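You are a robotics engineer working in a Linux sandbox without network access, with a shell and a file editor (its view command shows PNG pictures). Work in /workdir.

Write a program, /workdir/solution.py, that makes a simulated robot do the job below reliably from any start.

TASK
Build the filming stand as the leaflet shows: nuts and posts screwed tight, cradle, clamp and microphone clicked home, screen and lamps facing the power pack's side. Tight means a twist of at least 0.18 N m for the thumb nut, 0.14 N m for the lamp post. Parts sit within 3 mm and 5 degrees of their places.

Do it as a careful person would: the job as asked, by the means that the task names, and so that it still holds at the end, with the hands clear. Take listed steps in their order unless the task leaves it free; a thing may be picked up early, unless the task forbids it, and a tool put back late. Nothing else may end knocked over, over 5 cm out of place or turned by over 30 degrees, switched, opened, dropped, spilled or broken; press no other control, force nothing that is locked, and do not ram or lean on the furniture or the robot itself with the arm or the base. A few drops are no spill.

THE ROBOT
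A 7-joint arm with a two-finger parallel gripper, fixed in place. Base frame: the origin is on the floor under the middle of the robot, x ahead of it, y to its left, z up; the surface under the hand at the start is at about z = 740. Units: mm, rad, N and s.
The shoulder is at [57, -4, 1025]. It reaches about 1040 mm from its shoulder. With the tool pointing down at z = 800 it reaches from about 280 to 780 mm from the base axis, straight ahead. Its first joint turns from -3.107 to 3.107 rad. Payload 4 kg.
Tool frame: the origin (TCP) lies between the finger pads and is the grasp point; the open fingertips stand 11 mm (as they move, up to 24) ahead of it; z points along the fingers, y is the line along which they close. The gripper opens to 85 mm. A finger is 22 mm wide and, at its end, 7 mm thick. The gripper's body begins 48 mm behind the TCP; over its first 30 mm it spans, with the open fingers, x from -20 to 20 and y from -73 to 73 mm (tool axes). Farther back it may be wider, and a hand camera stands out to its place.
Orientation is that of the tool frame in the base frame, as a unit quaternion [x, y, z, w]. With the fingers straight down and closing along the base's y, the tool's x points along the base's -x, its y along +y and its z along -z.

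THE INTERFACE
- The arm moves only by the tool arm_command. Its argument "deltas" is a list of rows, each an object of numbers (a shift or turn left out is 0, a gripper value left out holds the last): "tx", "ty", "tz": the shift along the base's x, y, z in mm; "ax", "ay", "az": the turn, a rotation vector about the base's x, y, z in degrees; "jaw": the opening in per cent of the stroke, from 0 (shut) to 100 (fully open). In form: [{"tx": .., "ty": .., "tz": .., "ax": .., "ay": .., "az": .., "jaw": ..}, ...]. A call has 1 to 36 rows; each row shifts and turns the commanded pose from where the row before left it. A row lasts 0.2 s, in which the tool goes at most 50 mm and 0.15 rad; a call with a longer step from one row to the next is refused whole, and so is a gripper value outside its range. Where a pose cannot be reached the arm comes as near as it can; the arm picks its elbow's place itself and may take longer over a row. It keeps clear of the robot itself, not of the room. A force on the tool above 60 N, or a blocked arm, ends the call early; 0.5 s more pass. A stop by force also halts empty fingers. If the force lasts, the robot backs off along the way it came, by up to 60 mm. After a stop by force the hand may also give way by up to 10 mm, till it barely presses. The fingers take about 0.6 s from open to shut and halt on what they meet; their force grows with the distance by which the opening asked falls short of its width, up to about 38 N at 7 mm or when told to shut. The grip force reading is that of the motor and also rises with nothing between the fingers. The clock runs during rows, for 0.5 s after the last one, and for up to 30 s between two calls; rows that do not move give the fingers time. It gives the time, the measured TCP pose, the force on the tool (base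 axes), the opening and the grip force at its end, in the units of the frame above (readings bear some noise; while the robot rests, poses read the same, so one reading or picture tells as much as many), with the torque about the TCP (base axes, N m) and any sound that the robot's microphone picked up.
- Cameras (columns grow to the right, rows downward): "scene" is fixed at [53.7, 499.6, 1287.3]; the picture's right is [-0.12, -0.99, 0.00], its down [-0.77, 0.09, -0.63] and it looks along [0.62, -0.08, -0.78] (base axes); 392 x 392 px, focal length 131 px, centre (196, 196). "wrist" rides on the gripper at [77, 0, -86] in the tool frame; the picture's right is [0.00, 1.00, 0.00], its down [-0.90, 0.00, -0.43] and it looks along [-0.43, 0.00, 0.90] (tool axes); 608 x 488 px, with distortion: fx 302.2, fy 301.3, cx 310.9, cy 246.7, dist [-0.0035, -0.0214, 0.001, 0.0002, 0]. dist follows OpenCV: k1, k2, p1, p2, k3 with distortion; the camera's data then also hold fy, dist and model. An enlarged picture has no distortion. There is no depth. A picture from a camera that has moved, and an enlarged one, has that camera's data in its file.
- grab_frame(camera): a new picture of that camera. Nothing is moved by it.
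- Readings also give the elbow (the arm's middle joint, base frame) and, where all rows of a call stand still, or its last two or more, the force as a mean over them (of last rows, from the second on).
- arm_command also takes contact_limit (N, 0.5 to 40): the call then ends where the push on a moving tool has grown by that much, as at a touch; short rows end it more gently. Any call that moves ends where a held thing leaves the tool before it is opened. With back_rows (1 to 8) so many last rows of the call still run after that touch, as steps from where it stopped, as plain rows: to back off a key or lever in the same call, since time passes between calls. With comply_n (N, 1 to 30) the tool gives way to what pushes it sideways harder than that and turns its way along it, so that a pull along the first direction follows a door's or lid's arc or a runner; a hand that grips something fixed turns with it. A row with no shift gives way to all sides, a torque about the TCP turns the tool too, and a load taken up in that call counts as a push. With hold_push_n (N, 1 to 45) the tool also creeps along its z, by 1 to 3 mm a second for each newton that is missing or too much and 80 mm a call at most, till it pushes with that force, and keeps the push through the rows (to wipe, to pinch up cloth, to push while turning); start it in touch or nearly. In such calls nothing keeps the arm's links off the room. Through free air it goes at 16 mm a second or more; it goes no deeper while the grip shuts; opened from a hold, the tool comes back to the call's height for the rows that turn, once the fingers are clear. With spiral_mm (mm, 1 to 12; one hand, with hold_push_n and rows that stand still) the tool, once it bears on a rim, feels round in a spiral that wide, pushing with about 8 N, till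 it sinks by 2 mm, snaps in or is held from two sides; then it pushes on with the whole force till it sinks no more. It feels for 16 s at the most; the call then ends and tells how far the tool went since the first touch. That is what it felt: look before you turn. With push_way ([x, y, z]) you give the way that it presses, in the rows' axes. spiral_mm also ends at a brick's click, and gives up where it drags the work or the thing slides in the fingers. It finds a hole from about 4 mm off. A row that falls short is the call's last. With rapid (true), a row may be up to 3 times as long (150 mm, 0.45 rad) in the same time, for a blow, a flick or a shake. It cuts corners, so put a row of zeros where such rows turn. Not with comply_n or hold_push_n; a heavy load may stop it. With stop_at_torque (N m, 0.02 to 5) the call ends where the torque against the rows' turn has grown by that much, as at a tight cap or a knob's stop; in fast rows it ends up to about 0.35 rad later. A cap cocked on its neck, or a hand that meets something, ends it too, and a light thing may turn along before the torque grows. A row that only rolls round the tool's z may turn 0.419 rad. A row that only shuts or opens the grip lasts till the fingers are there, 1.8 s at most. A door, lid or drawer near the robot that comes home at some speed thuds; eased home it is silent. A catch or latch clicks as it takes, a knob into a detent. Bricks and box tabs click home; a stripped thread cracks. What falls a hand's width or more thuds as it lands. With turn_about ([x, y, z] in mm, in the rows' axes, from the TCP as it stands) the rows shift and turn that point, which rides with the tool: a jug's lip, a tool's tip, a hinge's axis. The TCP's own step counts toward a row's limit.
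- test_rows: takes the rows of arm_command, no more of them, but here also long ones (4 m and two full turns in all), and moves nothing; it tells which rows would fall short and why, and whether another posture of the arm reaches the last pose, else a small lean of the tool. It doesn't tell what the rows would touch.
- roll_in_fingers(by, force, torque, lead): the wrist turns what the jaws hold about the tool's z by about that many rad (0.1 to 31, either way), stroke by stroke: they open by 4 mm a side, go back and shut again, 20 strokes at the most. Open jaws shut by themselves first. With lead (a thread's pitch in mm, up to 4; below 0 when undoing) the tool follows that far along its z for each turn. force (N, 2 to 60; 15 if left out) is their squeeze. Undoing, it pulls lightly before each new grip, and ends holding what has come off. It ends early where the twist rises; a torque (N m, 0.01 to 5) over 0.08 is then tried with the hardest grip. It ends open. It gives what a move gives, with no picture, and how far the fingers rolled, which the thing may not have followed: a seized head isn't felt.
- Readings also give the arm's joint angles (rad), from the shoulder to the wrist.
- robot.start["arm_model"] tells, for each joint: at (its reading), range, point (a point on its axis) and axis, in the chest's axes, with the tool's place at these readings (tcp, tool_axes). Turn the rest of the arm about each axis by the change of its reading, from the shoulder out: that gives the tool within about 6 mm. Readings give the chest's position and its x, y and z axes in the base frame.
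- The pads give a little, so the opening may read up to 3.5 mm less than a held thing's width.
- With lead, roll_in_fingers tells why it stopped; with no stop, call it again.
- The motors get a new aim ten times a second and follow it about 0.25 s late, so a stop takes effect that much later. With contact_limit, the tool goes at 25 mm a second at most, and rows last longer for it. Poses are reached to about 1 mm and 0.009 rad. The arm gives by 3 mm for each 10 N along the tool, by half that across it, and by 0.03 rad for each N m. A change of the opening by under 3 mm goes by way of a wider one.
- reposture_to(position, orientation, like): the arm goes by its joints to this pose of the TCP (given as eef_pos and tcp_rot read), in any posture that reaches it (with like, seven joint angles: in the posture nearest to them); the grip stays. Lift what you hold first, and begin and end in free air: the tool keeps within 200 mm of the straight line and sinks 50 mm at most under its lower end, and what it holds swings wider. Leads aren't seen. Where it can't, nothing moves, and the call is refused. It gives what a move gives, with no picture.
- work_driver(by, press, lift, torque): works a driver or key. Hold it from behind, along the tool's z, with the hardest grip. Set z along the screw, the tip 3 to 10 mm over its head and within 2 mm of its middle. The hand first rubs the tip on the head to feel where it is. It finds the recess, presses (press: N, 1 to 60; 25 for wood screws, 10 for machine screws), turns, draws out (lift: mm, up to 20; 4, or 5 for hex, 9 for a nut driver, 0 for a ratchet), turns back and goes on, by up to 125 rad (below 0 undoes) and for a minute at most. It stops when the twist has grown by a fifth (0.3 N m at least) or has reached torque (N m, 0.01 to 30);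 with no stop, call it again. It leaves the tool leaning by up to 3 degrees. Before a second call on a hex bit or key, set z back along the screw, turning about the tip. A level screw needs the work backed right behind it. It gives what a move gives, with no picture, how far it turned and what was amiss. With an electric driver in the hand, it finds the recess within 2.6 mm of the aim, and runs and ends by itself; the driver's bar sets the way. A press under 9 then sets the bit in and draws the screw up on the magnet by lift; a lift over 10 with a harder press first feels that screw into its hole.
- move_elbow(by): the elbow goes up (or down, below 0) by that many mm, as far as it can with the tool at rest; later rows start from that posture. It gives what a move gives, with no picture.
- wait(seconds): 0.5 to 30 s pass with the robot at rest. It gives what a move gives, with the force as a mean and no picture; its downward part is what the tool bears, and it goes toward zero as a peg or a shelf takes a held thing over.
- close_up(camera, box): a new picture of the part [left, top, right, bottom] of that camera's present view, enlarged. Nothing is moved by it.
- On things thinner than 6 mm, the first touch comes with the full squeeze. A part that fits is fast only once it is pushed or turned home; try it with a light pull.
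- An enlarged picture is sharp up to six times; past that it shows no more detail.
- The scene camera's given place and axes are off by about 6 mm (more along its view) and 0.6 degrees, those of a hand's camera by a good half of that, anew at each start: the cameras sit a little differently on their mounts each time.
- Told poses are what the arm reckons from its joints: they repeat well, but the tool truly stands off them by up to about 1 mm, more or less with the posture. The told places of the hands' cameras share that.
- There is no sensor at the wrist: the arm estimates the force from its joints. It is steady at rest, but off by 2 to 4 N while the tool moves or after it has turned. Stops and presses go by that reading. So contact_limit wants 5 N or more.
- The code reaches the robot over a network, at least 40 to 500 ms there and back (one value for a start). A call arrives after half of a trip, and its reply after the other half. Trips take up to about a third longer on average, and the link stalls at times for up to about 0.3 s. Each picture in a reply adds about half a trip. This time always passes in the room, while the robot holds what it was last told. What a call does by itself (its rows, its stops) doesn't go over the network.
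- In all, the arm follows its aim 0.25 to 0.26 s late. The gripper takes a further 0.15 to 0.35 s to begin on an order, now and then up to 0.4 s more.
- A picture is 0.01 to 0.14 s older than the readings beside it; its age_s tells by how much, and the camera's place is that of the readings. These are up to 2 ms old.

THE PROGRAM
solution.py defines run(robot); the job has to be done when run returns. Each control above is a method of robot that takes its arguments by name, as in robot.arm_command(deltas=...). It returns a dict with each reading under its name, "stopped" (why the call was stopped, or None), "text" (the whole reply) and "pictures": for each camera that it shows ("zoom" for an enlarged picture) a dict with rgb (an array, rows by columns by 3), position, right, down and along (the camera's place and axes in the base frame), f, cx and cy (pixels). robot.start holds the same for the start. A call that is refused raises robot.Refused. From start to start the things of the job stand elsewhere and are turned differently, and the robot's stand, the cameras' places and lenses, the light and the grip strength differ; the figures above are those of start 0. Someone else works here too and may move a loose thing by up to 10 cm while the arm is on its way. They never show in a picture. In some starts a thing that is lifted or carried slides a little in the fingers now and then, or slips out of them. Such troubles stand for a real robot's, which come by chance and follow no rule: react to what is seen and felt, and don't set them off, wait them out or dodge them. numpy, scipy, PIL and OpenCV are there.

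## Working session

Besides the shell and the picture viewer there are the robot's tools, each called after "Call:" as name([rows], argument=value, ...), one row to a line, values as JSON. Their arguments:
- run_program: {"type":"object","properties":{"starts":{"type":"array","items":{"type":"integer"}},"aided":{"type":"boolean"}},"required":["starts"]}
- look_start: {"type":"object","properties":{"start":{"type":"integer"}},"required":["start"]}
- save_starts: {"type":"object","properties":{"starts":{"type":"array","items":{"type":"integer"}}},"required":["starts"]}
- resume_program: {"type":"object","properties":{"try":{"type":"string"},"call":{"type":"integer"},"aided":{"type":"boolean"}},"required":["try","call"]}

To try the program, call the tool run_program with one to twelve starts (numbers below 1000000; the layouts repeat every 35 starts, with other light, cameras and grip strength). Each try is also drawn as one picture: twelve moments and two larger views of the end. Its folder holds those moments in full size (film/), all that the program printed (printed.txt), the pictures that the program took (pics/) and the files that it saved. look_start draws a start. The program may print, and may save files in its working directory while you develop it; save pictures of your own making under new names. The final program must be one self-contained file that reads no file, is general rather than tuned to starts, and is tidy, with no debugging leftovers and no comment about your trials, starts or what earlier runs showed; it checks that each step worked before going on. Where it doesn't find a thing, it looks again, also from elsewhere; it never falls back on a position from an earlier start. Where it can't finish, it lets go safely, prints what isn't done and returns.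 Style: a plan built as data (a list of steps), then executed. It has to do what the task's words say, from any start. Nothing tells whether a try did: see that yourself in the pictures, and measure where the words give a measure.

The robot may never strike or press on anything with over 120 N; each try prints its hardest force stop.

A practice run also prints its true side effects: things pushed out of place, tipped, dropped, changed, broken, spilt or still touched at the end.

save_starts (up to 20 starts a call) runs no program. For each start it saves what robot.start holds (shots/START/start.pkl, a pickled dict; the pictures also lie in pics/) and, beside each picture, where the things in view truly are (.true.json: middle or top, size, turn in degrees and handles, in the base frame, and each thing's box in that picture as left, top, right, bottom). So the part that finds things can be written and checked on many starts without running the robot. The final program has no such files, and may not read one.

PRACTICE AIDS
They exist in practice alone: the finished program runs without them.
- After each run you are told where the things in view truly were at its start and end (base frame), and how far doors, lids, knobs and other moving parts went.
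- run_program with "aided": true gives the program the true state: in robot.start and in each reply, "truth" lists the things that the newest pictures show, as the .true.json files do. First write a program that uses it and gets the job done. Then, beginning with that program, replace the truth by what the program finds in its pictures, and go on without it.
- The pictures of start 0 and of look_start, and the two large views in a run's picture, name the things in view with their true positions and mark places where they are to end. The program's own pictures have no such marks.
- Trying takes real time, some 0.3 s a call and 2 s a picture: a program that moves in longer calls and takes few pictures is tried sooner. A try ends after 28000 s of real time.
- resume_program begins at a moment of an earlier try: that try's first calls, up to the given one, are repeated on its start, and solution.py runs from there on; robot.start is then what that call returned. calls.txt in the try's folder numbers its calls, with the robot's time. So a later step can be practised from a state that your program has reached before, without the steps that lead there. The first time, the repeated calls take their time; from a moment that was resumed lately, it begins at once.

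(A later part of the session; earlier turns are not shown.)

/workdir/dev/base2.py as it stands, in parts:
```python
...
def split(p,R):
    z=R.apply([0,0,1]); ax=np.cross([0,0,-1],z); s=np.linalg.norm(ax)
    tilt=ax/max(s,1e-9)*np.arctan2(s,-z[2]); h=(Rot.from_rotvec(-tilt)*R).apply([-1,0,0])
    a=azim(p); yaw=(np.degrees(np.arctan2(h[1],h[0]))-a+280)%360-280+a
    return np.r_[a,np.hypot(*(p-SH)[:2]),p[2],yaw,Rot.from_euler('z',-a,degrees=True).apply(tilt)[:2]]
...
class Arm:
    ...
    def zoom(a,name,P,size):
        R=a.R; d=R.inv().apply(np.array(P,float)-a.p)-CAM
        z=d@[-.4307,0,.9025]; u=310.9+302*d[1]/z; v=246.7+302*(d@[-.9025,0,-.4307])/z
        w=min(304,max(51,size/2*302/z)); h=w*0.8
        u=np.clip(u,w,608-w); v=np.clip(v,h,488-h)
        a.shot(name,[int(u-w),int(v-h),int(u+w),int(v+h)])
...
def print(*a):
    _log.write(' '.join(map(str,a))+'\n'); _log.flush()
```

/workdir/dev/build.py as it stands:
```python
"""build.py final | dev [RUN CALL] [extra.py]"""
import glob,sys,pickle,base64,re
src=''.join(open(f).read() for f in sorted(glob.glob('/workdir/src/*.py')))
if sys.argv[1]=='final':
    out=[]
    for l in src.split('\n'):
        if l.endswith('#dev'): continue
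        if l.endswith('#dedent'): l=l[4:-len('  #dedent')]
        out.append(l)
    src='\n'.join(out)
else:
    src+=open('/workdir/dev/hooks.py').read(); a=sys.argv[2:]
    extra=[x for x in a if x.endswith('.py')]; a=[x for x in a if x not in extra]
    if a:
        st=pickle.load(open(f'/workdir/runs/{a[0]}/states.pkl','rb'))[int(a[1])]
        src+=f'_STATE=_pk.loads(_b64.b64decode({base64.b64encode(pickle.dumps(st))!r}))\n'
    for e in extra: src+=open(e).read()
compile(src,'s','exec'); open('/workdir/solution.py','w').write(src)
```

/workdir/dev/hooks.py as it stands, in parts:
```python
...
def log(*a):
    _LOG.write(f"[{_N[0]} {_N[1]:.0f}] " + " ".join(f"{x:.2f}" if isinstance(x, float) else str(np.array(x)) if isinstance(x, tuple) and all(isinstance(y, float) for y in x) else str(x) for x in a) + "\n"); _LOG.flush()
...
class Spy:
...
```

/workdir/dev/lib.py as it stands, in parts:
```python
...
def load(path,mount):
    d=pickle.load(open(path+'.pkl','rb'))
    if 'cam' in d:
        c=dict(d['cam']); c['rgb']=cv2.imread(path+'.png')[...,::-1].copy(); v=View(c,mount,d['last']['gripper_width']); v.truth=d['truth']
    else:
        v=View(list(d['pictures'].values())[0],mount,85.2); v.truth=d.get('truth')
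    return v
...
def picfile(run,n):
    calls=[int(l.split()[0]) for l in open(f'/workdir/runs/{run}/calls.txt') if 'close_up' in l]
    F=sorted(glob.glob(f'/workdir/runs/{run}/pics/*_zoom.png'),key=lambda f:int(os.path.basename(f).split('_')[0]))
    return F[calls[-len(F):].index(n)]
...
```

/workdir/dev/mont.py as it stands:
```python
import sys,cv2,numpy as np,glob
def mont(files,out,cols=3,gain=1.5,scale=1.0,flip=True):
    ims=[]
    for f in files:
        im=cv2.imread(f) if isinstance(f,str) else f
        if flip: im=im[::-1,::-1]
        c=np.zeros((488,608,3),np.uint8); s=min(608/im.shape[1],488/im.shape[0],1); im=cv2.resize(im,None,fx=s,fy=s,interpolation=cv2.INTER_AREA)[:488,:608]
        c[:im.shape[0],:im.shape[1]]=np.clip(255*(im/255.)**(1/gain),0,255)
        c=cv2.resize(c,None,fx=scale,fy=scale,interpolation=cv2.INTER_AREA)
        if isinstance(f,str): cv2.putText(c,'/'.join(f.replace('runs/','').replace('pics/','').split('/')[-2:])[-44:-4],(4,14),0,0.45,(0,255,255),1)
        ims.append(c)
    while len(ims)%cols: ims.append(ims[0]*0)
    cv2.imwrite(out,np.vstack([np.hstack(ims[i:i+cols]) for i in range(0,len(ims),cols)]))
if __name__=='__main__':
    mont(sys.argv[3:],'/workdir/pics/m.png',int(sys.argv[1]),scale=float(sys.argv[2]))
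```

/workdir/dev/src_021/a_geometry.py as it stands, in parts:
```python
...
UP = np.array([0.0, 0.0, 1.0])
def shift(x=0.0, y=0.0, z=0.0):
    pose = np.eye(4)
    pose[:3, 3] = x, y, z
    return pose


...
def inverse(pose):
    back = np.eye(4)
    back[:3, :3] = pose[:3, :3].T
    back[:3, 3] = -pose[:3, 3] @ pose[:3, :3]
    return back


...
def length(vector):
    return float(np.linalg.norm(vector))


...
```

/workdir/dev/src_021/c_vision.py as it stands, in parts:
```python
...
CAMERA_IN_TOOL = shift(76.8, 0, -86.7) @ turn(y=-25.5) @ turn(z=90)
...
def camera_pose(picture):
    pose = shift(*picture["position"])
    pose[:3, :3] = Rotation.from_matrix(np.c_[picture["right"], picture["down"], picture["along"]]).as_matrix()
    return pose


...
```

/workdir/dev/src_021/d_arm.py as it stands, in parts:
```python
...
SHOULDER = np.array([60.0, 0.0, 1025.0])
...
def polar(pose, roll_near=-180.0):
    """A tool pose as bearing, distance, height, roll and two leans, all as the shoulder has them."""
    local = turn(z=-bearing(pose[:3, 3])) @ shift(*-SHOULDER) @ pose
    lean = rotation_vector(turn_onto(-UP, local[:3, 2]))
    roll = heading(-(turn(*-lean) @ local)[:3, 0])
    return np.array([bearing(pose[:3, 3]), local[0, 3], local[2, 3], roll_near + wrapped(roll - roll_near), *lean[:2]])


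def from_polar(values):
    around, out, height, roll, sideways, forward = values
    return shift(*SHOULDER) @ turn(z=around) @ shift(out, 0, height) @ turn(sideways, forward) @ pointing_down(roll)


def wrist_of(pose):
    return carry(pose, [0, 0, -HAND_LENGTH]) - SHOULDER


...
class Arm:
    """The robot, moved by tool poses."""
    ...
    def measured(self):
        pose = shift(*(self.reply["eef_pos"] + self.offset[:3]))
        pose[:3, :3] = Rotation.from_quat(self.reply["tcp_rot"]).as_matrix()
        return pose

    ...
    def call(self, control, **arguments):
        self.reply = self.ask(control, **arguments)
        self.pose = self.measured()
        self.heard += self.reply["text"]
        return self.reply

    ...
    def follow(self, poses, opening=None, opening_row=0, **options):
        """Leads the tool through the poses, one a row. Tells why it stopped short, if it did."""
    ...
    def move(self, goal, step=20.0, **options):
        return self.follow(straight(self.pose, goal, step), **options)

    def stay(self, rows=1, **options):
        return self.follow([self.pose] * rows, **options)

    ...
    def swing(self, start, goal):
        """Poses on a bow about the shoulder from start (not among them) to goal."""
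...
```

View /workdir/runs/021_start196/film.png

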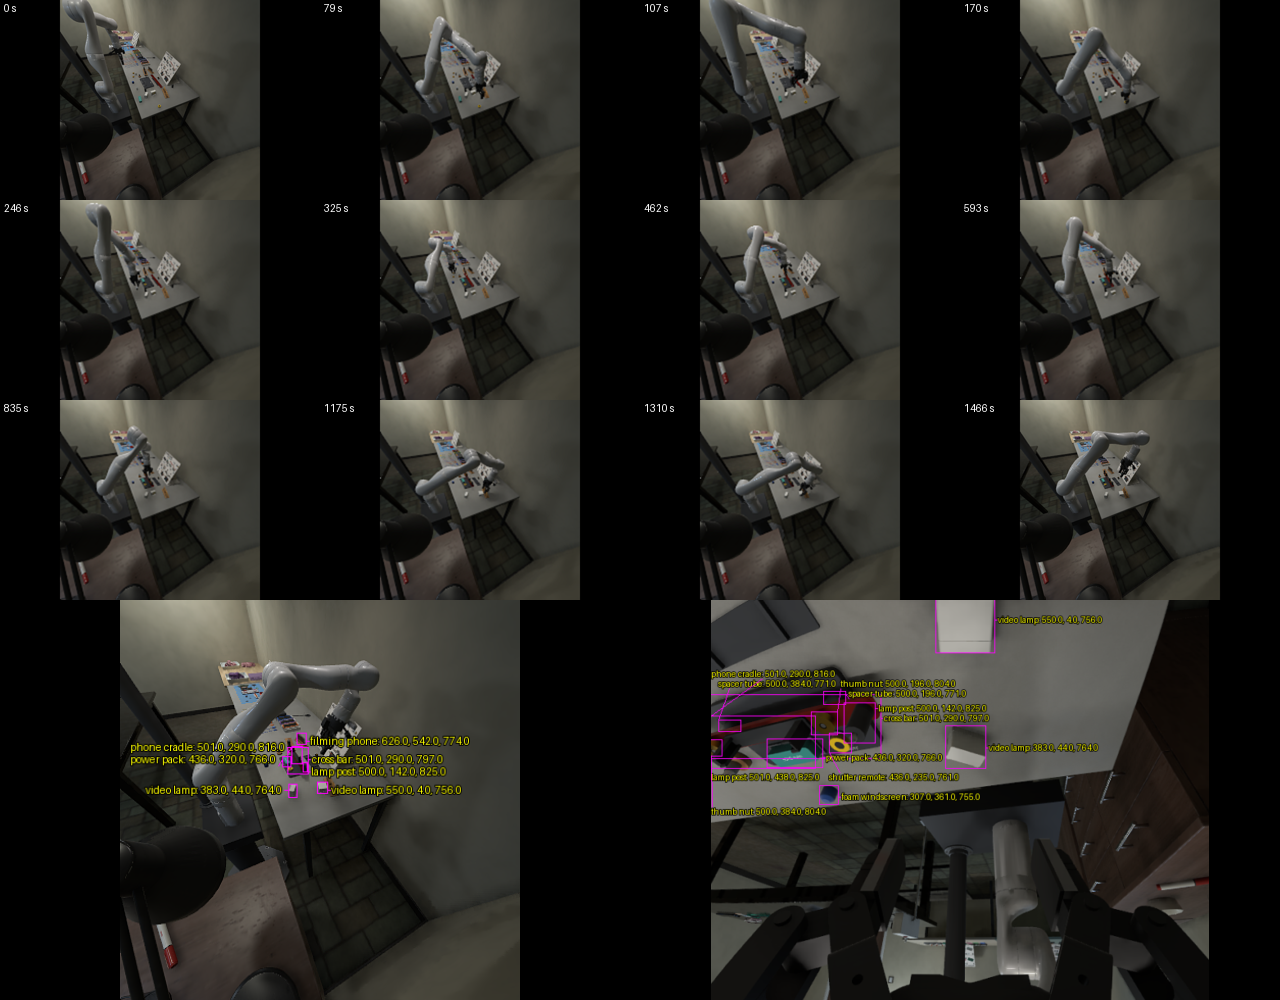

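```bash
cd /workdir && cat > dev/tl.py <<'E'
"""timeline of a run from its pictures: tl.py RUN FROM TO"""
exec(open('/workdir/dev/lib.py').read())
run=sys.argv[1]; L=[l.split() for l in open(f'/workdir/runs/{run}/calls.txt')]
o=''
for l in L[int(sys.argv[2])-1:int(sys.argv[3])]:
    if l[3]=='close_up':
        c=json.load(open(picfile(run,int(l[0]))[:-4]+'.json')); t=camera_pose(c)@inverse(CAMERA_IN_TOOL)
        print(o,l[0],l[1],t[:3,3].round(),polar(t)[3:].round(),round(c['f'])); o=''
    else: o+=l[3][0]+str(int(float(l[1])))+' '
print(o)
E
python3 dev/tl.py 021_start196 440 565; cat dev/hooks.py | head -70
```

```text
 440 1143.4 [547.   5. 927.] [-200.    0.   -0.] 401
a1144  442 1145.0 [547.   6. 840.] [-200.    0.    0.] 401
a1148  444 1148.7 [547.   6. 841.] [-100.   -0.   -0.] 401
a1156  446 1156.0 [546.   6. 842.] [-340.    0.   -0.] 401
a1175  448 1175.0 [580.  -2. 805.] [-192.    6.   24.] 1274
a1177  450 1178.0 [562.   1. 769.] [-192.    6.   24.] 931
a1180 a1181 a1186 w1187 a1188 a1191  457 1191.7 [ 471.  289. 1035.] [-120.   -0.   -0.] 401
a1196  459 1196.0 [ 472.  289. 1034.] [-240.   -0.   -0.] 401
a1201  461 1201.5 [562.   1. 810.] [-193.    6.   25.] 697
a1205 a1207 a1208 a1210  466 1211.0 [545.   6. 926.] [-200.    0.   -0.] 401
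a1212  468 1212.5 [546.   6. 840.] [-200.   -0.    0.] 401
a1216  470 1216.2 [546.   5. 840.] [-100.   -0.    0.] 401
a1223  472 1223.7 [546.   5. 840.] [-340.   -0.   -0.] 401
a1244  474 1244.2 [580.  -3. 805.] [-192.    6.   24.] 1274
a1247  476 1247.2 [563.   2. 769.] [-193.    6.   24.] 937
a1249 a1250 a1254 w1255 a1257 a1260  483 1260.0 [ 471.  288. 1035.] [-120.    0.    0.] 401
a1264  485 1264.4 [ 473.  288. 1035.] [-240.   -0.   -0.] 401
a1269  487 1269.0 [563.   1. 808.] [-192.    6.   24.] 697
a1273 a1274 a1276 a1278  492 1278.5 [547.   5. 926.] [-200.    0.   -0.] 401
a1280  494 1280.0 [547.   6. 840.] [-200.    0.    0.] 401
a1283  496 1283.7 [547.   4. 841.] [-100.   -0.   -0.] 401
a1291  498 1291.1 [547.   5. 841.] [-340.   -0.   -0.] 401
a1307  500 1307.2 [566.  -1. 807.] [-193.    7.   29.] 1153
a1310  502 1310.2 [546.   5. 772.] [-193.    7.   29.] 812
a1312 a1313 a1317 w1318 a1320 a1323  509 1323.3 [ 470.  288. 1035.] [-120.    0.   -0.] 401
a1327  511 1327.7 [ 473.  289. 1035.] [-240.    0.   -0.] 401
a1332  513 1332.5 [545.   4. 812.] [-193.    7.   29.] 599
a1336 a1337 a1339 a1340  518 1340.9 [548.   5. 926.] [-200.   -0.    0.] 401
a1342  520 1342.5 [547.   4. 841.] [-200.    0.   -0.] 401
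a1346  522 1346.2 [548.   4. 841.] [-100.    0.   -0.] 401
a1353  524 1353.6 [548.   5. 841.] [-340.    0.   -0.] 401
a1370  526 1370.7 [561.   1. 810.] [-193.    6.   24.] 1162
a1373  528 1373.7 [545.   4. 772.] [-193.    7.   24.] 817
a1375 a1376 a1381 w1382 a1384 a1387  535 1387.4 [ 471.  288. 1035.] [-120.    0.   -0.] 401
a1391  537 1391.7 [ 472.  289. 1035.] [-240.    0.   -0.] 401
a1397  539 1397.2 [545.   4. 812.] [-194.    6.   24.] 607
a1401 a1402 a1403 a1405  544 1405.9 [547.   4. 925.] [-200.    0.    0.] 401
a1407  546 1407.4 [549.   4. 840.] [-200.    0.    0.] 401
a1411  548 1411.2 [549.   4. 841.] [-100.   -0.   -0.] 401
a1418  550 1418.6 [549.   4. 841.] [-340.   -0.   -0.] 401
a1437  552 1437.6 [564.  -1. 807.] [-193.    7.   29.] 1153
a1440  554 1440.6 [546.   5. 772.] [-194.    8.   29.] 812
a1442 a1443 a1448 a1450 a1454  560 1454.6 [546.   5. 812.] [-193.    8.   29.] 602
a1458 a1459 a1461 a1464 w1465 


# ---- development hooks
import pickle as _pk, base64 as _b64, time as _tm
np.set_printoptions(suppress=True, linewidth=250, precision=2)
_LOG = open("log.txt", "w"); _N = [0, 0.0]; _T0 = _tm.time()
def log(*a):
    _LOG.write(f"[{_N[0]} {_N[1]:.0f}] " + " ".join(f"{x:.2f}" if isinstance(x, float) else str(np.array(x)) if isinstance(x, tuple) and all(isinstance(y, float) for y in x) else str(x) for x in a) + "\n"); _LOG.flush()
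def brief(p): return np.r_[p[:3, 3], heading(p[:3, 0]), angle_between(p[:3, 2], [0, 0, 1])].round(1)
def state(arm):
    r = arm.reply
    extra = [l for l in r["text"].split("\n") if l.split(":")[0] not in ("time", "eef_pos", "tcp_rot", "force", "wrist_torque", "gripper_width", "finger_force", "joint angles", "elbow", "chest position", "chest axes")]
    return f"F{r['force']} T{r['wrist_torque']} w{r['gripper_width']} g{r['finger_force']} " + " | ".join(extra)
def snap(view, body, screens=()):
    im = np.clip(255 * (view.rgb[..., ::-1] / 255.) ** (1 / 1.5), 0, 255).astype(np.uint8).copy()
    t = Trace(view, *body, 1, [*view.fingers, *screens])
    if t.share:
        for p, h in zip(t.pixels, t.hits()): cv2.circle(im, tuple(np.round(p * 16).astype(int)), 16, (0, 255, 0) if h > .5 else (0, 0, 255), -1, cv2.LINE_AA, 4)
    view.n = getattr(view, "n", -1) + 1
    name = f"v{_N[0]}{'abcdefghijklmnopqrstuvwxyz'[view.n % 26]}"
    _SNAPS[name] = (cv2.imencode(".jpg", im[::-1, ::-1])[1].tobytes(), body[1], view.mount.pose, view.fingers[0][1], [k for k, v in KINDS.items() if v.shape is body[0]], [([k for k, v in KINDS.items() if v.shape is s], p) for s, p in screens])
    _pk.dump((name, _SNAPS.pop(name)), _SF); _SF.flush()
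    return name
_TF = open("truth.pkl", "wb"); _SNAPS = {}; _LT = []; _SF = open("snaps.pkl", "wb"); _ST = {}
class Spy:
    def __init__(s, r): s.r = r; s.start = r.start; s.Refused = r.Refused
    def __getattr__(s, n):
        def f(**k):
            _N[0] += 1
            rep = getattr(s.r, n)(**k); _N[1] = rep.get("time", _N[1])
            if rep.get("truth"): _pk.dump((_N[0], rep["truth"]), _TF); _TF.flush(); _LT[:] = rep["truth"]
            for l in rep["text"].split("\n"):
                if l.startswith("heard") and "snap" not in l or l.startswith("stopped") and not any(w in l for w in ("as much as was asked", "torque", "sank")): log("NOTE", n, l)
            return rep
        return f
def save(b):
    T = b.scene.things
    _ST[_N[0]] = dict(mount=b.arm.mount.pose, offset=b.arm.offset, level=b.scene.level, front=b.scene.front, ground=b.scene.ground.points[b.scene.ground.vertices], lens={k: v for k, v in b.arm.lens.items() if k != "rgb"},
        things=[(t.kind.name, t.pose, T.index(t.holder) if t.holder in T else None, t.fitted) for t in T], built={k: T.index(v) for k, v in b.built.items()},
        reply={k: v for k, v in b.arm.reply.items() if k not in ("pictures", "truth")}, n=_N[0])
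    _pk.dump(_ST, open("states.pkl", "wb")); log("SAVED", _N[0], "real", round(_tm.time() - _T0), "cpu", round(_tm.process_time()))
_STATE = None
def restore(b):
    if not _STATE: return False
    d = _STATE; b.arm.mount.pose = d["mount"]; b.arm.offset = d["offset"]; b.scene.level = d["level"]; b.scene.front = d.get("front", 0); b.arm.pose = b.arm.measured()
    T = b.scene.things = [Thing(KINDS[n], p, None, f) for n, p, h, f in d["things"]]
    for t, x in zip(T, d["things"]): t.holder = None if x[2] is None else T[x[2]]
    b.scene.note_ground()
    if "ground" in d: b.scene.ground = ConvexHull(d["ground"])
    b.built = {k: T[i] for k, i in d["built"].items()}; _N[0] = d["n"]
    return True
_Spy0 = Spy.__init__
def _spy_init(s, r):
    _Spy0(s, r)
    if _STATE: s.start = {**_STATE["reply"], **r.start, "pictures": {"wrist": {**_STATE["lens"], "rgb": np.zeros((488, 608, 3), np.uint8)}}}
Spy.__init__ = _spy_init
```

```bash
cd /workdir && cp solution.py dev/final_021.py && sed -n '449,456p' runs/021_start196/calls.txt && python3 dev/tl.py 021_start196 300 440 | tail -52 && cat > solution.py <<'E'
def run(robot):
    print(robot.start["text"])
    print(robot.start.get("arm_model"))
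    r=robot.wait(seconds=0.5); print(r["text"])
    robot.grab_frame(camera="wrist"); robot.close_up(camera="scene",box=[0,40,260,300])
E
```

```text
449 1177.9 s arm_command
450 1178.0 s close_up
451 1180.0 s arm_command
452 1181.3 s arm_command
453 1186.0 s arm_command
454 1187.0 s wait
455 1188.6 s arm_command
456 1191.6 s arm_command
a762 a763 a768 a769 a772 a774 a776 r792 r804 a805 a807  311 807.5 [501. 437. 885.] [-149.   -0.   -0.] 1163
a809  313 809.2 [517. 526. 937.] [-140.   -0.  -10.] 401
a812  315 812.4 [537. 541. 819.] [-146.    3.   -4.] 475
a815  317 815.4 [536. 546. 777.] [-147.    3.   -4.] 381
a817 a819 a823  321 823.2 [500. 287. 857.] [-123.    4.   -3.] 338
a826  323 826.5 [500. 287. 837.] [-123.    4.   -3.] 338
a829 a832 a833 a835  328 835.1 [500. 283. 865.] [-123.    4.   -3.] 422
a837  330 837.7 [468.  45. 933.] [-120.   -0.    0.] 401
a843  332 843.1 [469.  45. 848.] [-280.    0.   -0.] 401
a849  334 849.0 [469.  45. 848.] [-100.    0.   -0.] 401
a852  336 852.0 [470.  48. 827.] [-94.  -0.   1.] 1274
a855  338 855.0 [470.  48. 785.] [-95.  -0.   1.] 944
a856 a858 a860 w861 a863 a866  345 866.3 [ 472.  289. 1035.] [-120.    0.   -0.] 401
a870  347 870.6 [ 472.  289. 1035.] [-240.    0.   -0.] 401
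a876  349 876.9 [ 473.   54. 1029.] [-60.   0.  -0.] 401
a881  351 881.1 [ 472.   54. 1029.] [-180.    0.    0.] 401
a885  353 885.4 [ 472.   54. 1029.] [-300.   -0.   -0.] 401
a922 a923  356 923.8 [546.   6. 841.] [-20.   0.   0.] 401
a931  358 931.7 [546.   6. 842.] [-280.   -0.   -0.] 401
a935  360 935.4 [546.   6. 842.] [-180.   -0.    0.] 401
a950  362 950.2 [546.   5. 925.] [-180.    0.    0.] 401
a951  364 952.0 [545.   5. 840.] [-200.   -0.    0.] 401
a955  366 955.7 [546.   5. 840.] [-100.   -0.    0.] 401
a963  368 963.1 [545.   5. 840.] [-340.   -0.   -0.] 401
a979  370 979.6 [581.  -4. 810.] [-193.    6.   24.] 1319
a982  372 982.6 [564.   1. 772.] [-193.    7.   24.] 975
a984 a985 a989 w990 a992 a995  379 995.7 [ 471.  289. 1034.] [-120.   -0.   -0.] 401
a1000  381 1000.1 [ 472.  289. 1035.] [-240.    0.   -1.] 401
a1005  383 1005.5 [564.   0. 813.] [-194.    6.   24.] 722
a1009 a1010 a1012 a1014  388 1014.3 [546.   6. 926.] [-200.   -0.    0.] 401
a1015  390 1016.0 [545.   5. 840.] [-200.    0.   -0.] 401
a1019  392 1019.7 [547.   6. 841.] [-100.    0.   -0.] 401
a1027  394 1027.1 [547.   5. 842.] [-340.    0.   -1.] 401
a1044  396 1045.0 [579.  -3. 806.] [-193.    6.   24.] 1274
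a1047  398 1048.0 [562.   1. 768.] [-193.    7.   24.] 937
a1050 a1051 a1056 w1057 a1058 a1062  405 1062.2 [ 471.  288. 1034.] [-120.   -0.    0.] 401
a1066  407 1066.5 [ 471.  289. 1034.] [-240.   -0.   -0.] 401
a1071  409 1071.1 [562.   2. 808.] [-194.    6.   24.] 687
a1074 a1076 a1077 a1079  414 1079.7 [546.   6. 925.] [-200.    0.   -0.] 401
a1081  416 1081.3 [546.   7. 840.] [-200.    0.    0.] 401
a1084  418 1085.0 [546.   6. 841.] [-100.   -0.   -0.] 401
a1092  420 1092.3 [546.   6. 841.] [-340.   -0.   -0.] 401
a1108  422 1108.5 [565.   3. 808.] [-193.    7.   29.] 1153
a1111  424 1111.5 [543.   5. 771.] [-194.    7.   29.] 812
a1113 a1115 a1120 w1121 a1122 a1125  431 1125.9 [ 471.  289. 1036.] [-120.   -0.   -0.] 401
a1130  433 1130.2 [ 472.  288. 1034.] [-240.   -0.   -0.] 401
a1134  435 1135.0 [544.   7. 812.] [-194.    7.   29.] 597
a1138 a1139 a1141 a1143  440 1143.4 [547.   5. 927.] [-200.    0.   -0.] 401
```

Call:
resume_program(try="021_start196", call=453)

```text
start 196: the program ran to its end; ended at 1187 s after 3 calls; force stops 0; side effects: live lamp is still touched; picture: runs/022_start196/film.png
truly, at the start (base frame, mm): cross bar middle [600.0, 267.0, 759.0], turned -88.0 degrees; spacer tube middle [321.0, 205.0, 757.0], turned -1.0 degrees; video lamp middle [383.0, 44.0, 764.0], turned -125.0 degrees; warm filter middle [613.0, 43.0, 775.0], turned -101.0 degrees; spacer tube middle [395.0, 539.0, 757.0], turned -29.0 degrees; video lamp middle [470.0, 45.0, 764.0], turned 2.0 degrees; warm filter middle [597.0, -40.0, 775.0], turned -101.0 degrees; filming phone middle [626.0, 542.0, 774.0], turned -82.0 degrees; foam windscreen middle [307.0, 361.0, 755.0], turned -163.0 degrees; power pack middle [304.0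, 25.0, 752.0], turned -98.0 degrees; shutter remote middle [456.0, -149.0, 747.0], turned -156.0 degrees; thumb nut middle [344.0, 494.0, 747.0], turned 67.0 degrees; thumb nut middle [368.0, 589.0, 747.0], turned 10.0 degrees; lamp post middle [404.0, 135.0, 768.0], turned -61.0 degrees; phone cradle middle [537.0, 548.0, 771.0], turned -98.0 degrees; top clamp middle [659.0, 314.0, 751.0], turned 83.0 degrees
truly, at the end (base frame, mm): cross bar middle [501.0, 290.0, 797.0], turned -90.0 degrees; video lamp middle [383.0, 44.0, 764.0], turned -125.0 degrees; warm filter middle [614.0, 43.0, 775.0], turned -101.0 degrees; video lamp middle [510.0, 24.0, 844.0], turned 132.0 degrees; warm filter middle [597.0, -40.0, 775.0], turned -101.0 degrees; filming phone middle [626.0, 542.0, 774.0], turned -82.0 degrees; foam windscreen middle [307.0, 361.0, 755.0], turned -163.0 degrees; power pack middle [436.0, 320.0, 766.0], turned -90.0 degrees; shutter remote middle [436.0, 235.0, 761.0], turned -90.0 degrees; thumb nut middle [500.0, 196.0, 804.0], turned 42.0 degrees; lamp post middle [501.0, 438.0, 825.0], turned -57.0 degrees; thumb nut middle [500.0, 384.0, 804.0], turned -26.0 degrees; lamp post middle [500.0, 142.0, 825.0], turned -91.0 degrees; phone cradle middle [501.0, 290.0, 816.0], turned -90.0 degrees; top clamp middle [659.0, 314.0, 751.0], turned 83.0 degrees; microphone middle [430.0, 469.0, 769.0], turned -57.0 degrees
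time: 1186.0
eef_pos: [503.8, 15.1, 862.7]
tcp_rot: [0.846, 0.294, 0.384, -0.222]
force: [1.6, 0.8, -0.1]
wrist_torque: [-0.41, -0.17, 0.12]
gripper_width: 56.1
finger_force: 22.8
joint angles: [-1.281, 1.098, -1.154, 2.222, 0.578, 0.08, 0.672]
elbow: [158.1, -359.1, 1222.1]
joints allow a turn about the tool's z of: [5.585, -3.142]
the upper arm leant on something, up to 51 N
chest position: [-0.1, 0.0, 1024.9]
chest axes: [[1.0, 0.0, 0.0], [0.0, 1.0, 0.0], [0.0, 0.0, 1.0]]
hardest press of base, trunk or arm so far: 55 N
stops so far: 4
stopped in row 17: the arm was blocked (upper arm on something outside); the commanded pose is now the measured one
{'at': [1.08594, 0.31259, -0.01344, 1.55491, 0.00541, 1.27636, 2.04169], 'range': [[-3.05433, 3.05433], [-2.19911, 2.19911], [-3.05433, 3.05433], [0.03491, 2.53073], [-3.05433, 3.05433], [-2.04204, 2.04204], [-3.05433, 3.05433]], 'point': [[60.0, 0.0, -128.4], [64.8, -2.5, 0.0], [100.5, 51.8, 200.2], [125.0, 111.9, 400.4], [209.8, 292.4, 339.5], [255.6, 382.8, 308.5], [255.4, 382.5, 141.1]], 'axis': [[0.0, 0.0, 1.0], [-0.8847, 0.4661, 0.0], [-0.1433, -0.2721, -0.9515], [-0.8906, 0.4547, 0.0041], [-0.4338, -0.8523, 0.2923], [-0.8914, 0.4533, -0.001], [0.0001, 0.0024, 1.0]], 'slides': [False, False, False, False, False, False, False], 'tcp': [255.4, 382.1, -1.0], 'tool_axes': [[-1.0, -0.0003, 0.0001], [-0.0003, 1.0, -0.0024], [-0.0001, -0.0024, -1.0]]}
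time: 1187.0
eef_pos: [503.8, 15.1, 862.6]
tcp_rot: [0.846, 0.294, 0.384, -0.222]
force: [1.3, 0.7, -0.3]
mean force: [1.3, 1.08, -0.35]
wrist_torque: [-0.44, -0.17, 0.11]
gripper_width: 56.1
finger_force: 22.5
joint angles: [-1.279, 1.098, -1.154, 2.224, 0.578, 0.079, 0.672]
elbow: [158.1, -359.1, 1222.1]
chest position: [-0.1, 0.0, 1024.9]
chest axes: [[1.0, 0.0, 0.0], [0.0, 1.0, 0.0], [0.0, 0.0, 1.0]]
hardest press of base, trunk or arm so far: 55 N
stops so far: 4
```

```bash
cd /workdir && ls runs/022_start196/pics runs/022_start196/film; cat runs/022_start196/pics/*zoom.json | tail -1; python3 - <<'E'
import cv2,glob,numpy as np
F=sorted(glob.glob('/workdir/runs/022_start196/pics/*zoom.png'))
im=cv2.imread(F[-1]); im=cv2.resize(im,(900,900),interpolation=cv2.INTER_CUBIC)
cv2.imwrite('/workdir/pics/m.png',(255*(im/255.)**(1/1.9)).astype(np.uint8))
E
```

```text
runs/022_start196/film:
00_0s.png
01_34s.png
02_107s.png
03_151s.png
04_194s.png
05_246s.png
06_367s.png
07_462s.png
08_593s.png
09_746s.png
10_1045s.png
11_1187s.png

runs/022_start196/pics:
504_wrist.json
504_wrist.png
505_zoom.json
505_zoom.png
{"position": [221.7, -646.4, 1447.5], "right": [0.9015, -0.4329, 0.0], "down": [-0.3224, -0.6714, -0.6673], "along": [0.2889, 0.6016, -0.7448], "f": 254.8, "cx": 295.5, "cy": 235.2, "age_s": 0.085}
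```

View /workdir/pics/m.png

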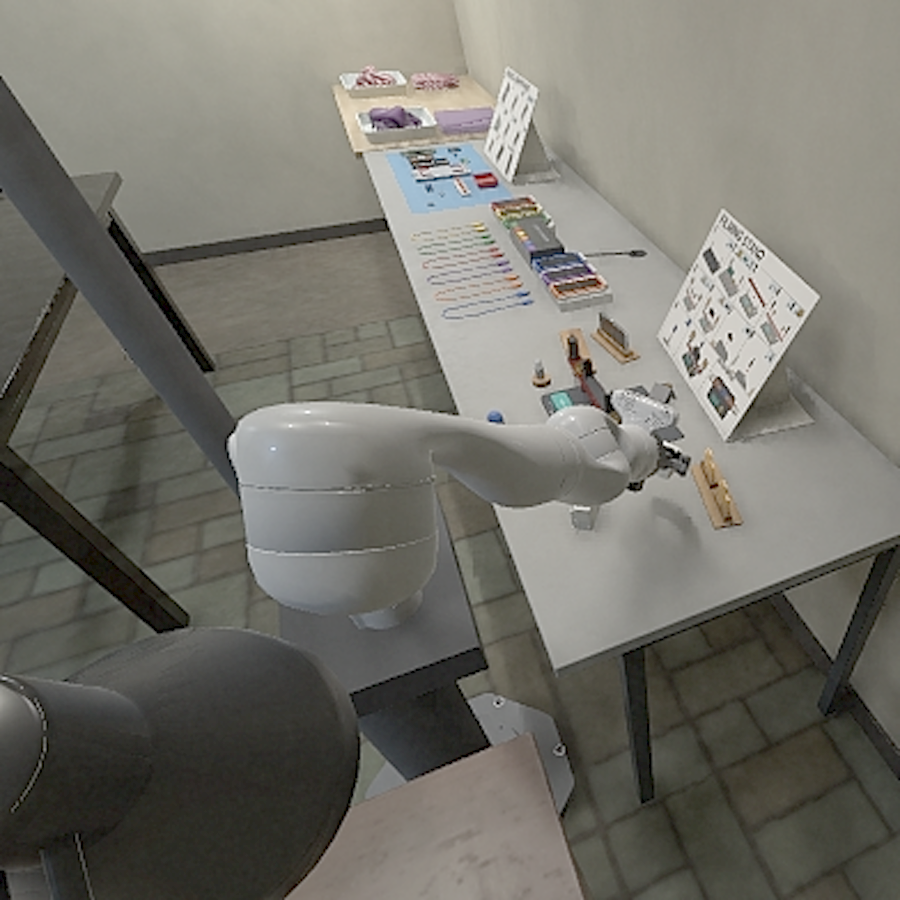

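```bash
cd /workdir && cat > dev/x_elbow.py <<'E'

def run(robot):
    robot=Spy(robot); arm=Arm(robot); D=[]
    def note(tag):
        r=arm.reply; w=wrist_of(arm.measured()); e=np.array(r["elbow"])-SHOULDER; u=w/length(w); side=np.cross(UP,u); side/=length(side); up=np.cross(u,side)
        sw=np.degrees(np.arctan2(e@side,e@up)); D.append((tag,arm.measured(),r["joint angles"],r["elbow"]))
        log(tag,polar(arm.measured()).round(),np.degrees(r["joint angles"]).round(),'swivel',round(sw),r["stopped"])
    def go(out,side,fwd,roll=-180,h=-120,tag='',chunk=3,lift=False):
        P=arm.swing(arm.pose,from_polar([10,out,h,roll,side,fwd]))
        for i in range(0,len(P),chunk):
            s=arm.follow(P[i:i+chunk]); note(tag)
            if lift: arm.call("move_elbow",by=200); note('  elbow')
            if s: log('STOP',s); break
    note('start')
    go(520,0,0,h=0,chunk=36); go(520,0,0,chunk=36)
    print(robot.test_rows(deltas=[dict(ax=30)])["text"])
    for side,fwd in ((40,0),(-40,0),(0,-60),(10,-60),(30,-35),(25,15)):
        go(520,side,fwd,tag=f'to {side} {fwd}'); arm.stay(10); note('stay'); go(520,0,0,tag='back',chunk=36)
    for side,fwd in ((40,0),(30,-35),(10,-60)):
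        go(520,side,fwd,tag=f'to {side} {fwd}',lift=True); arm.stay(10); note('stay'); arm.move(shift(z=-40)@arm.pose,4); note('down'); go(520,0,0,tag='back',chunk=36)
        arm.call("move_elbow",by=200); note('  elbow')
    print(arm.reply["text"])
    _pk.dump((D,robot.start["arm_model"]),open('elbow.pkl','wb'))
E
python3 dev/build.py dev dev/x_elbow.py
```

```text
(no output)
```

Call:
resume_program(try="021_start166", call=1)

```text
start 166: the program crashed; ended at 3 s after 0 calls; force stops 0; side effects: none; picture: runs/023_start166/film.png
truly, at the start (base frame, mm): cross bar middle [613.0, -54.0, 759.0], turned -95.0 degrees; spacer tube middle [303.0, -19.0, 757.0], turned 108.0 degrees; video lamp middle [378.0, -390.0, 764.0], turned -29.0 degrees; warm filter middle [596.0, -281.0, 775.0], turned -88.0 degrees; spacer tube middle [362.0, -143.0, 757.0], turned -20.0 degrees; video lamp middle [827.0, -306.0, 764.0], turned 177.0 degrees; warm filter middle [599.0, -365.0, 775.0], turned -88.0 degrees; filming phone middle [620.0, 251.0, 774.0], turned -90.0 degrees; foam windscreen middle [387.0, 392.0, 755.0], turned 79.0 degrees; power pack middle [484.0, -247.0, 752.0], turned 60.0 degrees; shutter remote middle [373.0, -308.0, 747.0], turned 96.0 degrees; thumb nut middle [362.0, 242.0, 747.0], turned -33.0 degrees; lamp post middle [351.0, -16.0, 768.0], turned -39.0 degrees; thumb nut middle [356.0, 46.0, 747.0], turned 151.0 degrees; lamp post middle [331.0, -222.0, 768.0], turned 61.0 degrees; phone cradle middle [529.0, 203.0, 771.0], turned -94.0 degrees
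truly, at the end (base frame, mm): cross bar middle [613.0, -54.0, 759.0], turned -95.0 degrees; spacer tube middle [303.0, -19.0, 757.0], turned 108.0 degrees; video lamp middle [378.0, -390.0, 764.0], turned -29.0 degrees; warm filter middle [596.0, -281.0, 775.0], turned -88.0 degrees; spacer tube middle [362.0, -143.0, 757.0], turned -20.0 degrees; video lamp middle [827.0, -306.0, 764.0], turned 177.0 degrees; warm filter middle [599.0, -365.0, 775.0], turned -88.0 degrees; filming phone middle [620.0, 251.0, 774.0], turned -90.0 degrees; foam windscreen middle [387.0, 392.0, 755.0], turned 79.0 degrees; power pack middle [484.0, -247.0, 752.0], turned 60.0 degrees; shutter remote middle [373.0, -308.0, 747.0], turned 96.0 degrees; lamp post middle [351.0, -16.0, 768.0], turned -39.0 degrees; thumb nut middle [356.0, 46.0, 747.0], turned 151.0 degrees; lamp post middle [331.0, -222.0, 768.0], turned 61.0 degrees; phone cradle middle [529.0, 203.0, 771.0], turned -94.0 degrees; top clamp middle [335.0, 161.0, 751.0], turned 72.0 degrees
Traceback (most recent call last):
  File "solution.py", line 2376, in run
    robot=Spy(robot); arm=Arm(robot); D=[]
                          ~~~^^^^^^^
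  File "solution.py", line 1022, in __init__
    self.lens = robot.start["pictures"]["wrist"]
                ~~~~~~~~~~~~~~~~~~~~~~~^^^^^^^^^
KeyError: 'wrist'
```

```bash
cd /workdir && sed -i 's/robot=Spy(robot); arm=Arm(robot); D=\[\]/robot=Spy(robot); robot.start={**robot.start,"pictures":robot.grab_frame(camera="wrist")["pictures"]}; arm=Arm(robot); D=[]/' dev/x_elbow.py && python3 dev/build.py dev dev/x_elbow.py
```

```text
(no output)
```

Call:
resume_program(try="021_start166", call=1)

```text
start 166: the program ran to its end; ended at 106 s after 56 calls; force stops 0; side effects: none; picture: runs/024_start166/film.png
truly, at the start (base frame, mm): cross bar middle [613.0, -54.0, 759.0], turned -95.0 degrees; spacer tube middle [303.0, -19.0, 757.0], turned 108.0 degrees; video lamp middle [378.0, -390.0, 764.0], turned -29.0 degrees; warm filter middle [596.0, -281.0, 775.0], turned -88.0 degrees; spacer tube middle [362.0, -143.0, 757.0], turned -20.0 degrees; video lamp middle [827.0, -306.0, 764.0], turned 177.0 degrees; warm filter middle [599.0, -365.0, 775.0], turned -88.0 degrees; filming phone middle [620.0, 251.0, 774.0], turned -90.0 degrees; foam windscreen middle [387.0, 392.0, 755.0], turned 79.0 degrees; power pack middle [484.0, -247.0, 752.0], turned 60.0 degrees; shutter remote middle [373.0, -308.0, 747.0], turned 96.0 degrees; thumb nut middle [362.0, 242.0, 747.0], turned -33.0 degrees; lamp post middle [351.0, -16.0, 768.0], turned -39.0 degrees; thumb nut middle [356.0, 46.0, 747.0], turned 151.0 degrees; lamp post middle [331.0, -222.0, 768.0], turned 61.0 degrees; phone cradle middle [529.0, 203.0, 771.0], turned -94.0 degrees
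truly, at the end (base frame, mm): cross bar middle [613.0, -54.0, 759.0], turned -95.0 degrees; spacer tube middle [303.0, -19.0, 757.0], turned 108.0 degrees; video lamp middle [378.0, -390.0, 764.0], turned -29.0 degrees; warm filter middle [596.0, -281.0, 775.0], turned -88.0 degrees; spacer tube middle [362.0, -143.0, 757.0], turned -20.0 degrees; video lamp middle [827.0, -306.0, 764.0], turned 177.0 degrees; warm filter middle [599.0, -365.0, 775.0], turned -88.0 degrees; filming phone middle [620.0, 251.0, 774.0], turned -90.0 degrees; foam windscreen middle [387.0, 392.0, 755.0], turned 79.0 degrees; power pack middle [484.0, -247.0, 752.0], turned 60.0 degrees; shutter remote middle [373.0, -308.0, 747.0], turned 96.0 degrees; lamp post middle [351.0, -16.0, 768.0], turned -39.0 degrees; thumb nut middle [356.0, 46.0, 747.0], turned 151.0 degrees; lamp post middle [331.0, -222.0, 768.0], turned 61.0 degrees; phone cradle middle [529.0, 203.0, 771.0], turned -94.0 degrees; top clamp middle [335.0, 161.0, 751.0], turned 72.0 degrees
every row is in reach
time: 106.1
eef_pos: [571.2, 89.7, 905.1]
tcp_rot: [0.996, 0.085, 0.001, -0.001]
force: [-1.0, 0.4, -1.4]
wrist_torque: [-0.23, -0.56, 0.13]
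gripper_width: 85.1
finger_force: 0.0
joint angles: [0.079, 0.627, -0.154, 1.457, 0.101, 1.063, -0.08]
elbow: [304.9, 13.9, 1366.0]
out of reach, approached as far as the arm can: row 1
chest position: [0.0, -0.4, 1024.7]
chest axes: [[1.0, 0.0, 0.0], [0.0, 1.0, 0.0], [0.0, 0.0, 1.0]]
```

```bash
cd /workdir && cut -d']' -f2- runs/024_start166/log.txt | sed -E 's/\.( |\])/\1/g; s/ +/ /g; s/ None//'
```

```text
 start [ -4 432 25 -80 0 0] [-25 20 -29 84 10 78 91] swivel -13
 [ 10 520 0 -180 -0 0] [ 4 30 -10 70 6 80 -4] swivel -8
 [ 10 520 -120 -180 -0 0] [ 4 36 -10 83 7 61 -5] swivel -8
 to 40 0 [ 10 520 -120 -180 20 0] [-13 40 -21 82 -8 63 10] swivel -15
 to 40 0 [ 10 520 -120 -180 40 0] [-26 49 -28 79 -19 68 23] swivel -23
 stay [ 10 520 -120 -180 40 0] [-26 49 -28 79 -19 68 23] swivel -23
 back [ 10 520 -119 -180 -0 -0] [ 3 36 -10 83 7 61 -6] swivel -8
 to -40 0 [ 10 520 -120 -180 -20 0] [ 21 38 -1 83 22 65 -22] swivel -2
 to -40 0 [ 10 520 -120 -180 -40 -0] [ 35 45 7 80 34 74 -35] swivel 3
 stay [ 10 520 -120 -180 -40 0] [ 35 45 7 80 34 74 -35] swivel 3
 back [ 10 520 -119 -180 -0 0] [ 4 36 -10 83 7 61 -6] swivel -7
 to 0 -60 [ 10 520 -119 -180 -0 -22] [ 2 25 -11 109 12 25 -11] swivel -6
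 to 0 -60 [ 10 520 -119 -180 -0 -45] [ 19 24 12 132 13 -21 -14] swivel 4
 to 0 -60 [ 10 519 -120 -180 0 -60] [ 18 34 11 143 5 -57 -8] swivel 5
 stay [ 10 519 -120 -180 0 -60] [ 18 34 11 144 5 -57 -8] swivel 5
 back [ 10 520 -119 -180 -0 -0] [ 5 36 -9 83 6 61 -5] swivel -7
 to 10 -60 [ 10 520 -120 -180 4 -22] [ -2 25 -13 109 3 25 -1] swivel -7
 to 10 -60 [ 10 520 -120 -180 7 -45] [-16 27 -25 131 3 -20 4] swivel -13
 to 10 -60 [ 10 520 -119 -180 10 -60] [-21 39 -28 141 7 -53 10] swivel -19
 stay [ 10 520 -120 -180 10 -60] [-21 39 -28 141 7 -53 10] swivel -19
 back [ 10 520 -119 -180 -0 -0] [ 8 36 -3 84 2 61 -2] swivel -4
 to 30 -35 [ 10 520 -119 -180 15 -18] [-13 29 -17 103 -15 35 20] swivel -10
 to 30 -35 [ 10 520 -120 -180 30 -35] [-48 43 -54 117 -30 10 49] swivel -36
 stay [ 10 520 -120 -180 30 -35] [-49 44 -54 116 -30 11 49] swivel -36
 back [ 10 520 -119 -180 0 -0] [ 8 36 -3 83 2 61 -2] swivel -3
 to 25 15 [ 10 520 -119 -180 18 11] [ -5 46 -10 68 -10 80 10] swivel -9
 to 25 15 [ 10 520 -119 -180 25 15] [ -7 50 -11 63 -13 87 12] swivel -11
 stay [ 10 520 -119 -180 25 15] [ -7 50 -11 63 -13 87 12] swivel -11
 back [ 10 520 -120 -180 0 0] [ 8 36 -3 83 2 61 -2] swivel -3
 to 40 0 [ 10 520 -120 -180 20 0] [ -9 39 -12 82 -13 63 15] swivel -10
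 elbow [ 10 520 -120 -180 20 -0] [ -9 39 -12 82 -13 63 15] swivel -10
 to 40 0 [ 10 521 -119 -180 40 -0] [-22 47 -20 79 -25 70 28] swivel -16
 elbow [ 10 520 -120 -180 40 -0] [-19 46 -14 79 -29 72 31] swivel -12
 stay [ 10 520 -120 -180 40 -0] [-19 46 -14 79 -29 72 31] swivel -12
 down [ 10 520 -160 -180 40 -0] [-19 50 -14 81 -29 67 34] swivel -12
 back [ 10 520 -119 -180 0 -0] [12 35 3 84 -3 61 2] swivel 1
 elbow [ 10 520 -120 -180 0 -0] [12 35 3 84 -3 61 2] swivel 1
 to 30 -35 [ 10 520 -119 -180 15 -18] [ -8 28 -10 103 -21 36 25] swivel -6
 elbow [ 10 519 -120 -180 15 -18] [ -8 28 -10 103 -21 36 25] swivel -7
 to 30 -35 [ 10 519 -120 -180 30 -35] [-48 43 -52 117 -40 12 60] swivel -34
 elbow [ 10 520 -120 -180 30 -35] [-21 31 -12 118 -79 35 92] swivel -8
 stay [ 10 520 -120 -180 30 -35] [-21 31 -12 118 -79 35 92] swivel -7
 down [ 10 520 -160 -180 30 -35] [-22 37 -13 119 -88 33 104] swivel -9
 back [ 10 521 -120 -180 -0 -0] [ 30 38 34 84 -23 64 19] swivel 21
 elbow [ 10 521 -120 -180 0 0] [ 26 37 27 84 -18 63 15] swivel 15
 to 10 -60 [ 10 520 -120 -180 4 -22] [ 28 26 28 110 -37 30 36] swivel 12
 elbow [ 10 520 -120 -180 4 -22] [ 14 25 10 109 -22 26 22] swivel 3
 to 10 -60 [ 10 520 -120 -180 7 -45] [-30 33 -45 130 -25 -22 37] swivel -24
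 elbow [ 10 520 -120 -180 7 -45] [ -8 25 -14 131 17 -21 -11] swivel -7
 to 10 -60 [ 10 520 -120 -180 10 -60] [-13 36 -17 142 14 -54 1] swivel -11
 elbow [ 10 520 -120 -180 10 -60] [-12 36 -16 142 14 -54 -0] swivel -11
 stay [ 10 520 -120 -180 10 -60] [-12 36 -16 142 14 -54 -0] swivel -11
 down [ 10 520 -159 -180 10 -60] [-11 45 -14 142 14 -63 3] swivel -11
 back [ 10 520 -120 -180 0 -0] [ 5 36 -9 83 6 61 -5] swivel -7
 elbow [ 10 520 -120 -180 0 -0] [ 5 36 -9 83 6 61 -5] swivel -7
```

```bash
cd /workdir && python3 - <<'E'
import pickle,numpy as np
for s in range(35):
    d=pickle.load(open(f'shots/{s}/start.pkl','rb')); p=d['eef_pos']; j=np.degrees(d['joint angles']).round().astype(int)
    if min(j[1::2])<0 or abs(j[2])>30: print(s,round(np.degrees(np.arctan2(p[1],p[0]-60))),j,d['elbow'],d['arm_model']['axis'][0])
E
python3 dev/tl.py 021_start167 415 520
```

```text
0 14 [-38  24 -77  88  23  87 141] [183.1, -110.0, 1411.9] [0.0, 0.0, 1.0]
1 14 [-29  28 -69  80  26  89 142] [224.9, -102.0, 1399.1] [0.0, 0.0, 1.0]
2 19 [-19  21 -51  98  17  69 143] [198.0, -53.9, 1419.1] [0.0, 0.0, 1.0]
4 21 [-24  17 -58  96  15  75 143] [166.0, -56.1, 1428.1] [0.0, 0.0, 1.0]
5 8 [-23  35 -54  78  28  81 149] [275.0, -100.0, 1372.0] [0.0, 0.0, 1.0]
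6 33 [  9  17 -33  82   9  84 138] [180.1, 12.1, 1427.9] [0.0, 0.0, 1.0]
7 2 [-28  34 -52  79  27  80 156] [263.1, -115.1, 1375.0] [0.0, 0.0, 1.0]
11 19 [-19  17 -48 104  14  65 146] [171.0, -46.1, 1428.1] [0.0, 0.0, 1.0]
13 18 [-19  22 -51  95  18  72 144] [203.1, -58.1, 1416.0] [0.0, 0.0, 1.0]
16 18 [-27  19 -59  99  17  72 144] [172.1, -66.8, 1424.9] [0.0, 0.0, 1.0]
18 4 [-26  34 -53  78  27  80 154] [267.0, -110.1, 1375.2] [0.0, 0.0, 1.0]
19 -6 [123 -50  77  94  48  97 135] [238.8, -260.2, 1303.1] [0.0, 0.0, 1.0]
20 12 [-20  28 -49  90  22  72 148] [240.9, -75.0, 1396.9] [0.0, 0.0, 1.0]
21 11 [-21  37 -55  82  31  76 144] [292.0, -97.0, 1362.3] [0.0, 0.0, 1.0]
23 -7 [  35   43   80   87  -43   85 -134] [305.8, 159.9, 1326.0] [0.0, 0.0, 1.0]
24 10 [-28  33 -65  81  30  84 144] [255.0, -113.0, 1381.1] [0.0, 0.0, 1.0]
30 -30 [  -4   21   40   79  -14   85 -136] [216.0, -18.0, 1415.1] [0.0, 0.0, 1.0]
31 -1 [-46  26 -66  92  25  78 156] [180.0, -135.9, 1404.0] [0.0, 0.0, 1.0]
a1054  416 1054.1 [572. 206. 905.] [-157.   -0.   -0.] 650
a1056 a1059 a1060 a1062  421 1062.5 [572. 206. 929.] [-157.    0.   -1.] 970
a1068  423 1068.9 [570. 204. 975.] [-340.    0.    0.] 401
a1074  425 1075.0 [570. 203. 975.] [-160.   -0.    0.] 401
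a1078  427 1078.5 [669. 157. 944.] [-160.   -0.    0.] 401
a1079  429 1080.0 [669. 157. 940.] [-160.    0.    0.] 401
a1085  431 1086.0 [669. 157. 940.] [-340.   -0.    1.] 401
a1091  433 1091.5 [669. 157. 860.] [-242.    0.    0.] 1220
a1094  435 1094.6 [669. 157. 817.] [-241.   -0.   -0.] 939
a1096 a1098 a1105  439 1105.6 [351. 405. 989.] [-99.  -0.   0.] 640
a1108  441 1108.2 [354. 405. 967.] [-99.   0.  -0.] 652
a1110 a1112  444 1112.3 [353. 406. 952.] [-99.  -0.   0.] 664
a1116  446 1116.2 [353. 405. 921.] [-99.   0.  -0.] 695
a1117 a1119 a1123  450 1124.0 [353. 407. 984.] [-20.   0.   0.] 401
a1129  452 1129.4 [354. 404. 983.] [-180.    0.    0.] 401
a1135  454 1135.7 [725.  96. 945.] [-180.   -0.   -0.] 401
a1138  456 1138.1 [726.  96. 860.] [-140.   -0.    0.] 401
a1144  458 1144.1 [726.  96. 859.] [-320.   -0.   -0.] 401
a1149  460 1149.1 [727.  96. 860.] [-235.   -0.    0.] 1220
a1152  462 1152.9 [726.  95. 817.] [-235.   -0.    1.] 939
a1154 a1156 a1159 w1160 a1162 a1168  469 1168.1 [ 449.  291. 1036.] [-120.   -0.   -0.] 401
a1172  471 1172.5 [ 449.  291. 1036.] [-240.   -0.   -0.] 401
a1179  473 1179.4 [ 675.  116. 1028.] [-60.  -0.  -5.] 401
a1183  475 1183.8 [ 675.  116. 1028.] [-180.   -0.   -5.] 401
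a1188  477 1188.2 [ 675.  117. 1030.] [-300.   -0.   -5.] 401
a1223  479 1223.1 [468. 312. 925.] [-180.   -0.    0.] 401
a1228  481 1228.6 [468. 312. 925.] [-340.   -0.   -0.] 401
a1238 a1240  484 1241.0 [360. 414. 973.] [-20.   0.  -0.] 401
a1246  486 1246.4 [360. 414. 975.] [-180.    0.   -0.] 401
a1253  488 1253.9 [570. 204. 976.] [-340.    0.   -0.] 401
a1259  490 1259.9 [570. 205. 976.] [-160.   -0.   -0.] 401
a1267  492 1267.0 [352. 405. 985.] [-20.  -0.  -0.] 401
a1272  494 1272.4 [351. 406. 985.] [-180.   -0.   -0.] 401
a1277  496 1277.7 [ 703.   92. 1029.] [-60.   0.  -5.] 401
a1282  498 1282.1 [ 703.   93. 1029.] [-180.    0.   -5.] 401
a1286  500 1286.5 [ 704.   92. 1029.] [-300.   -0.   -5.] 401
a1322  502 1322.2 [ 674.  117. 1029.] [-60.  -0.  -5.] 401
a1326  504 1326.6 [ 674.  118. 1029.] [-180.    0.   -5.] 401
a1330  506 1331.0 [ 674.  116. 1028.] [-300.   -0.   -5.] 401
a1364 a1366  509 1366.7 [ 116.  468. 1029.] [-60.   0.  -0.] 401
a1371  511 1371.1 [ 117.  469. 1030.] [-180.    0.    0.] 401
a1375  513 1375.5 [ 116.  467. 1030.] [-300.   -0.    0.] 401
a1394  515 1394.4 [146. 697. 875.] [-240.   -0.   -5.] 401
a1398  517 1398.2 [144. 697. 875.] [-140.   -0.   -5.] 401
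a1402  519 1402.6 [146. 697. 875.] [-20.   0.  -5.] 401
a1424 
```

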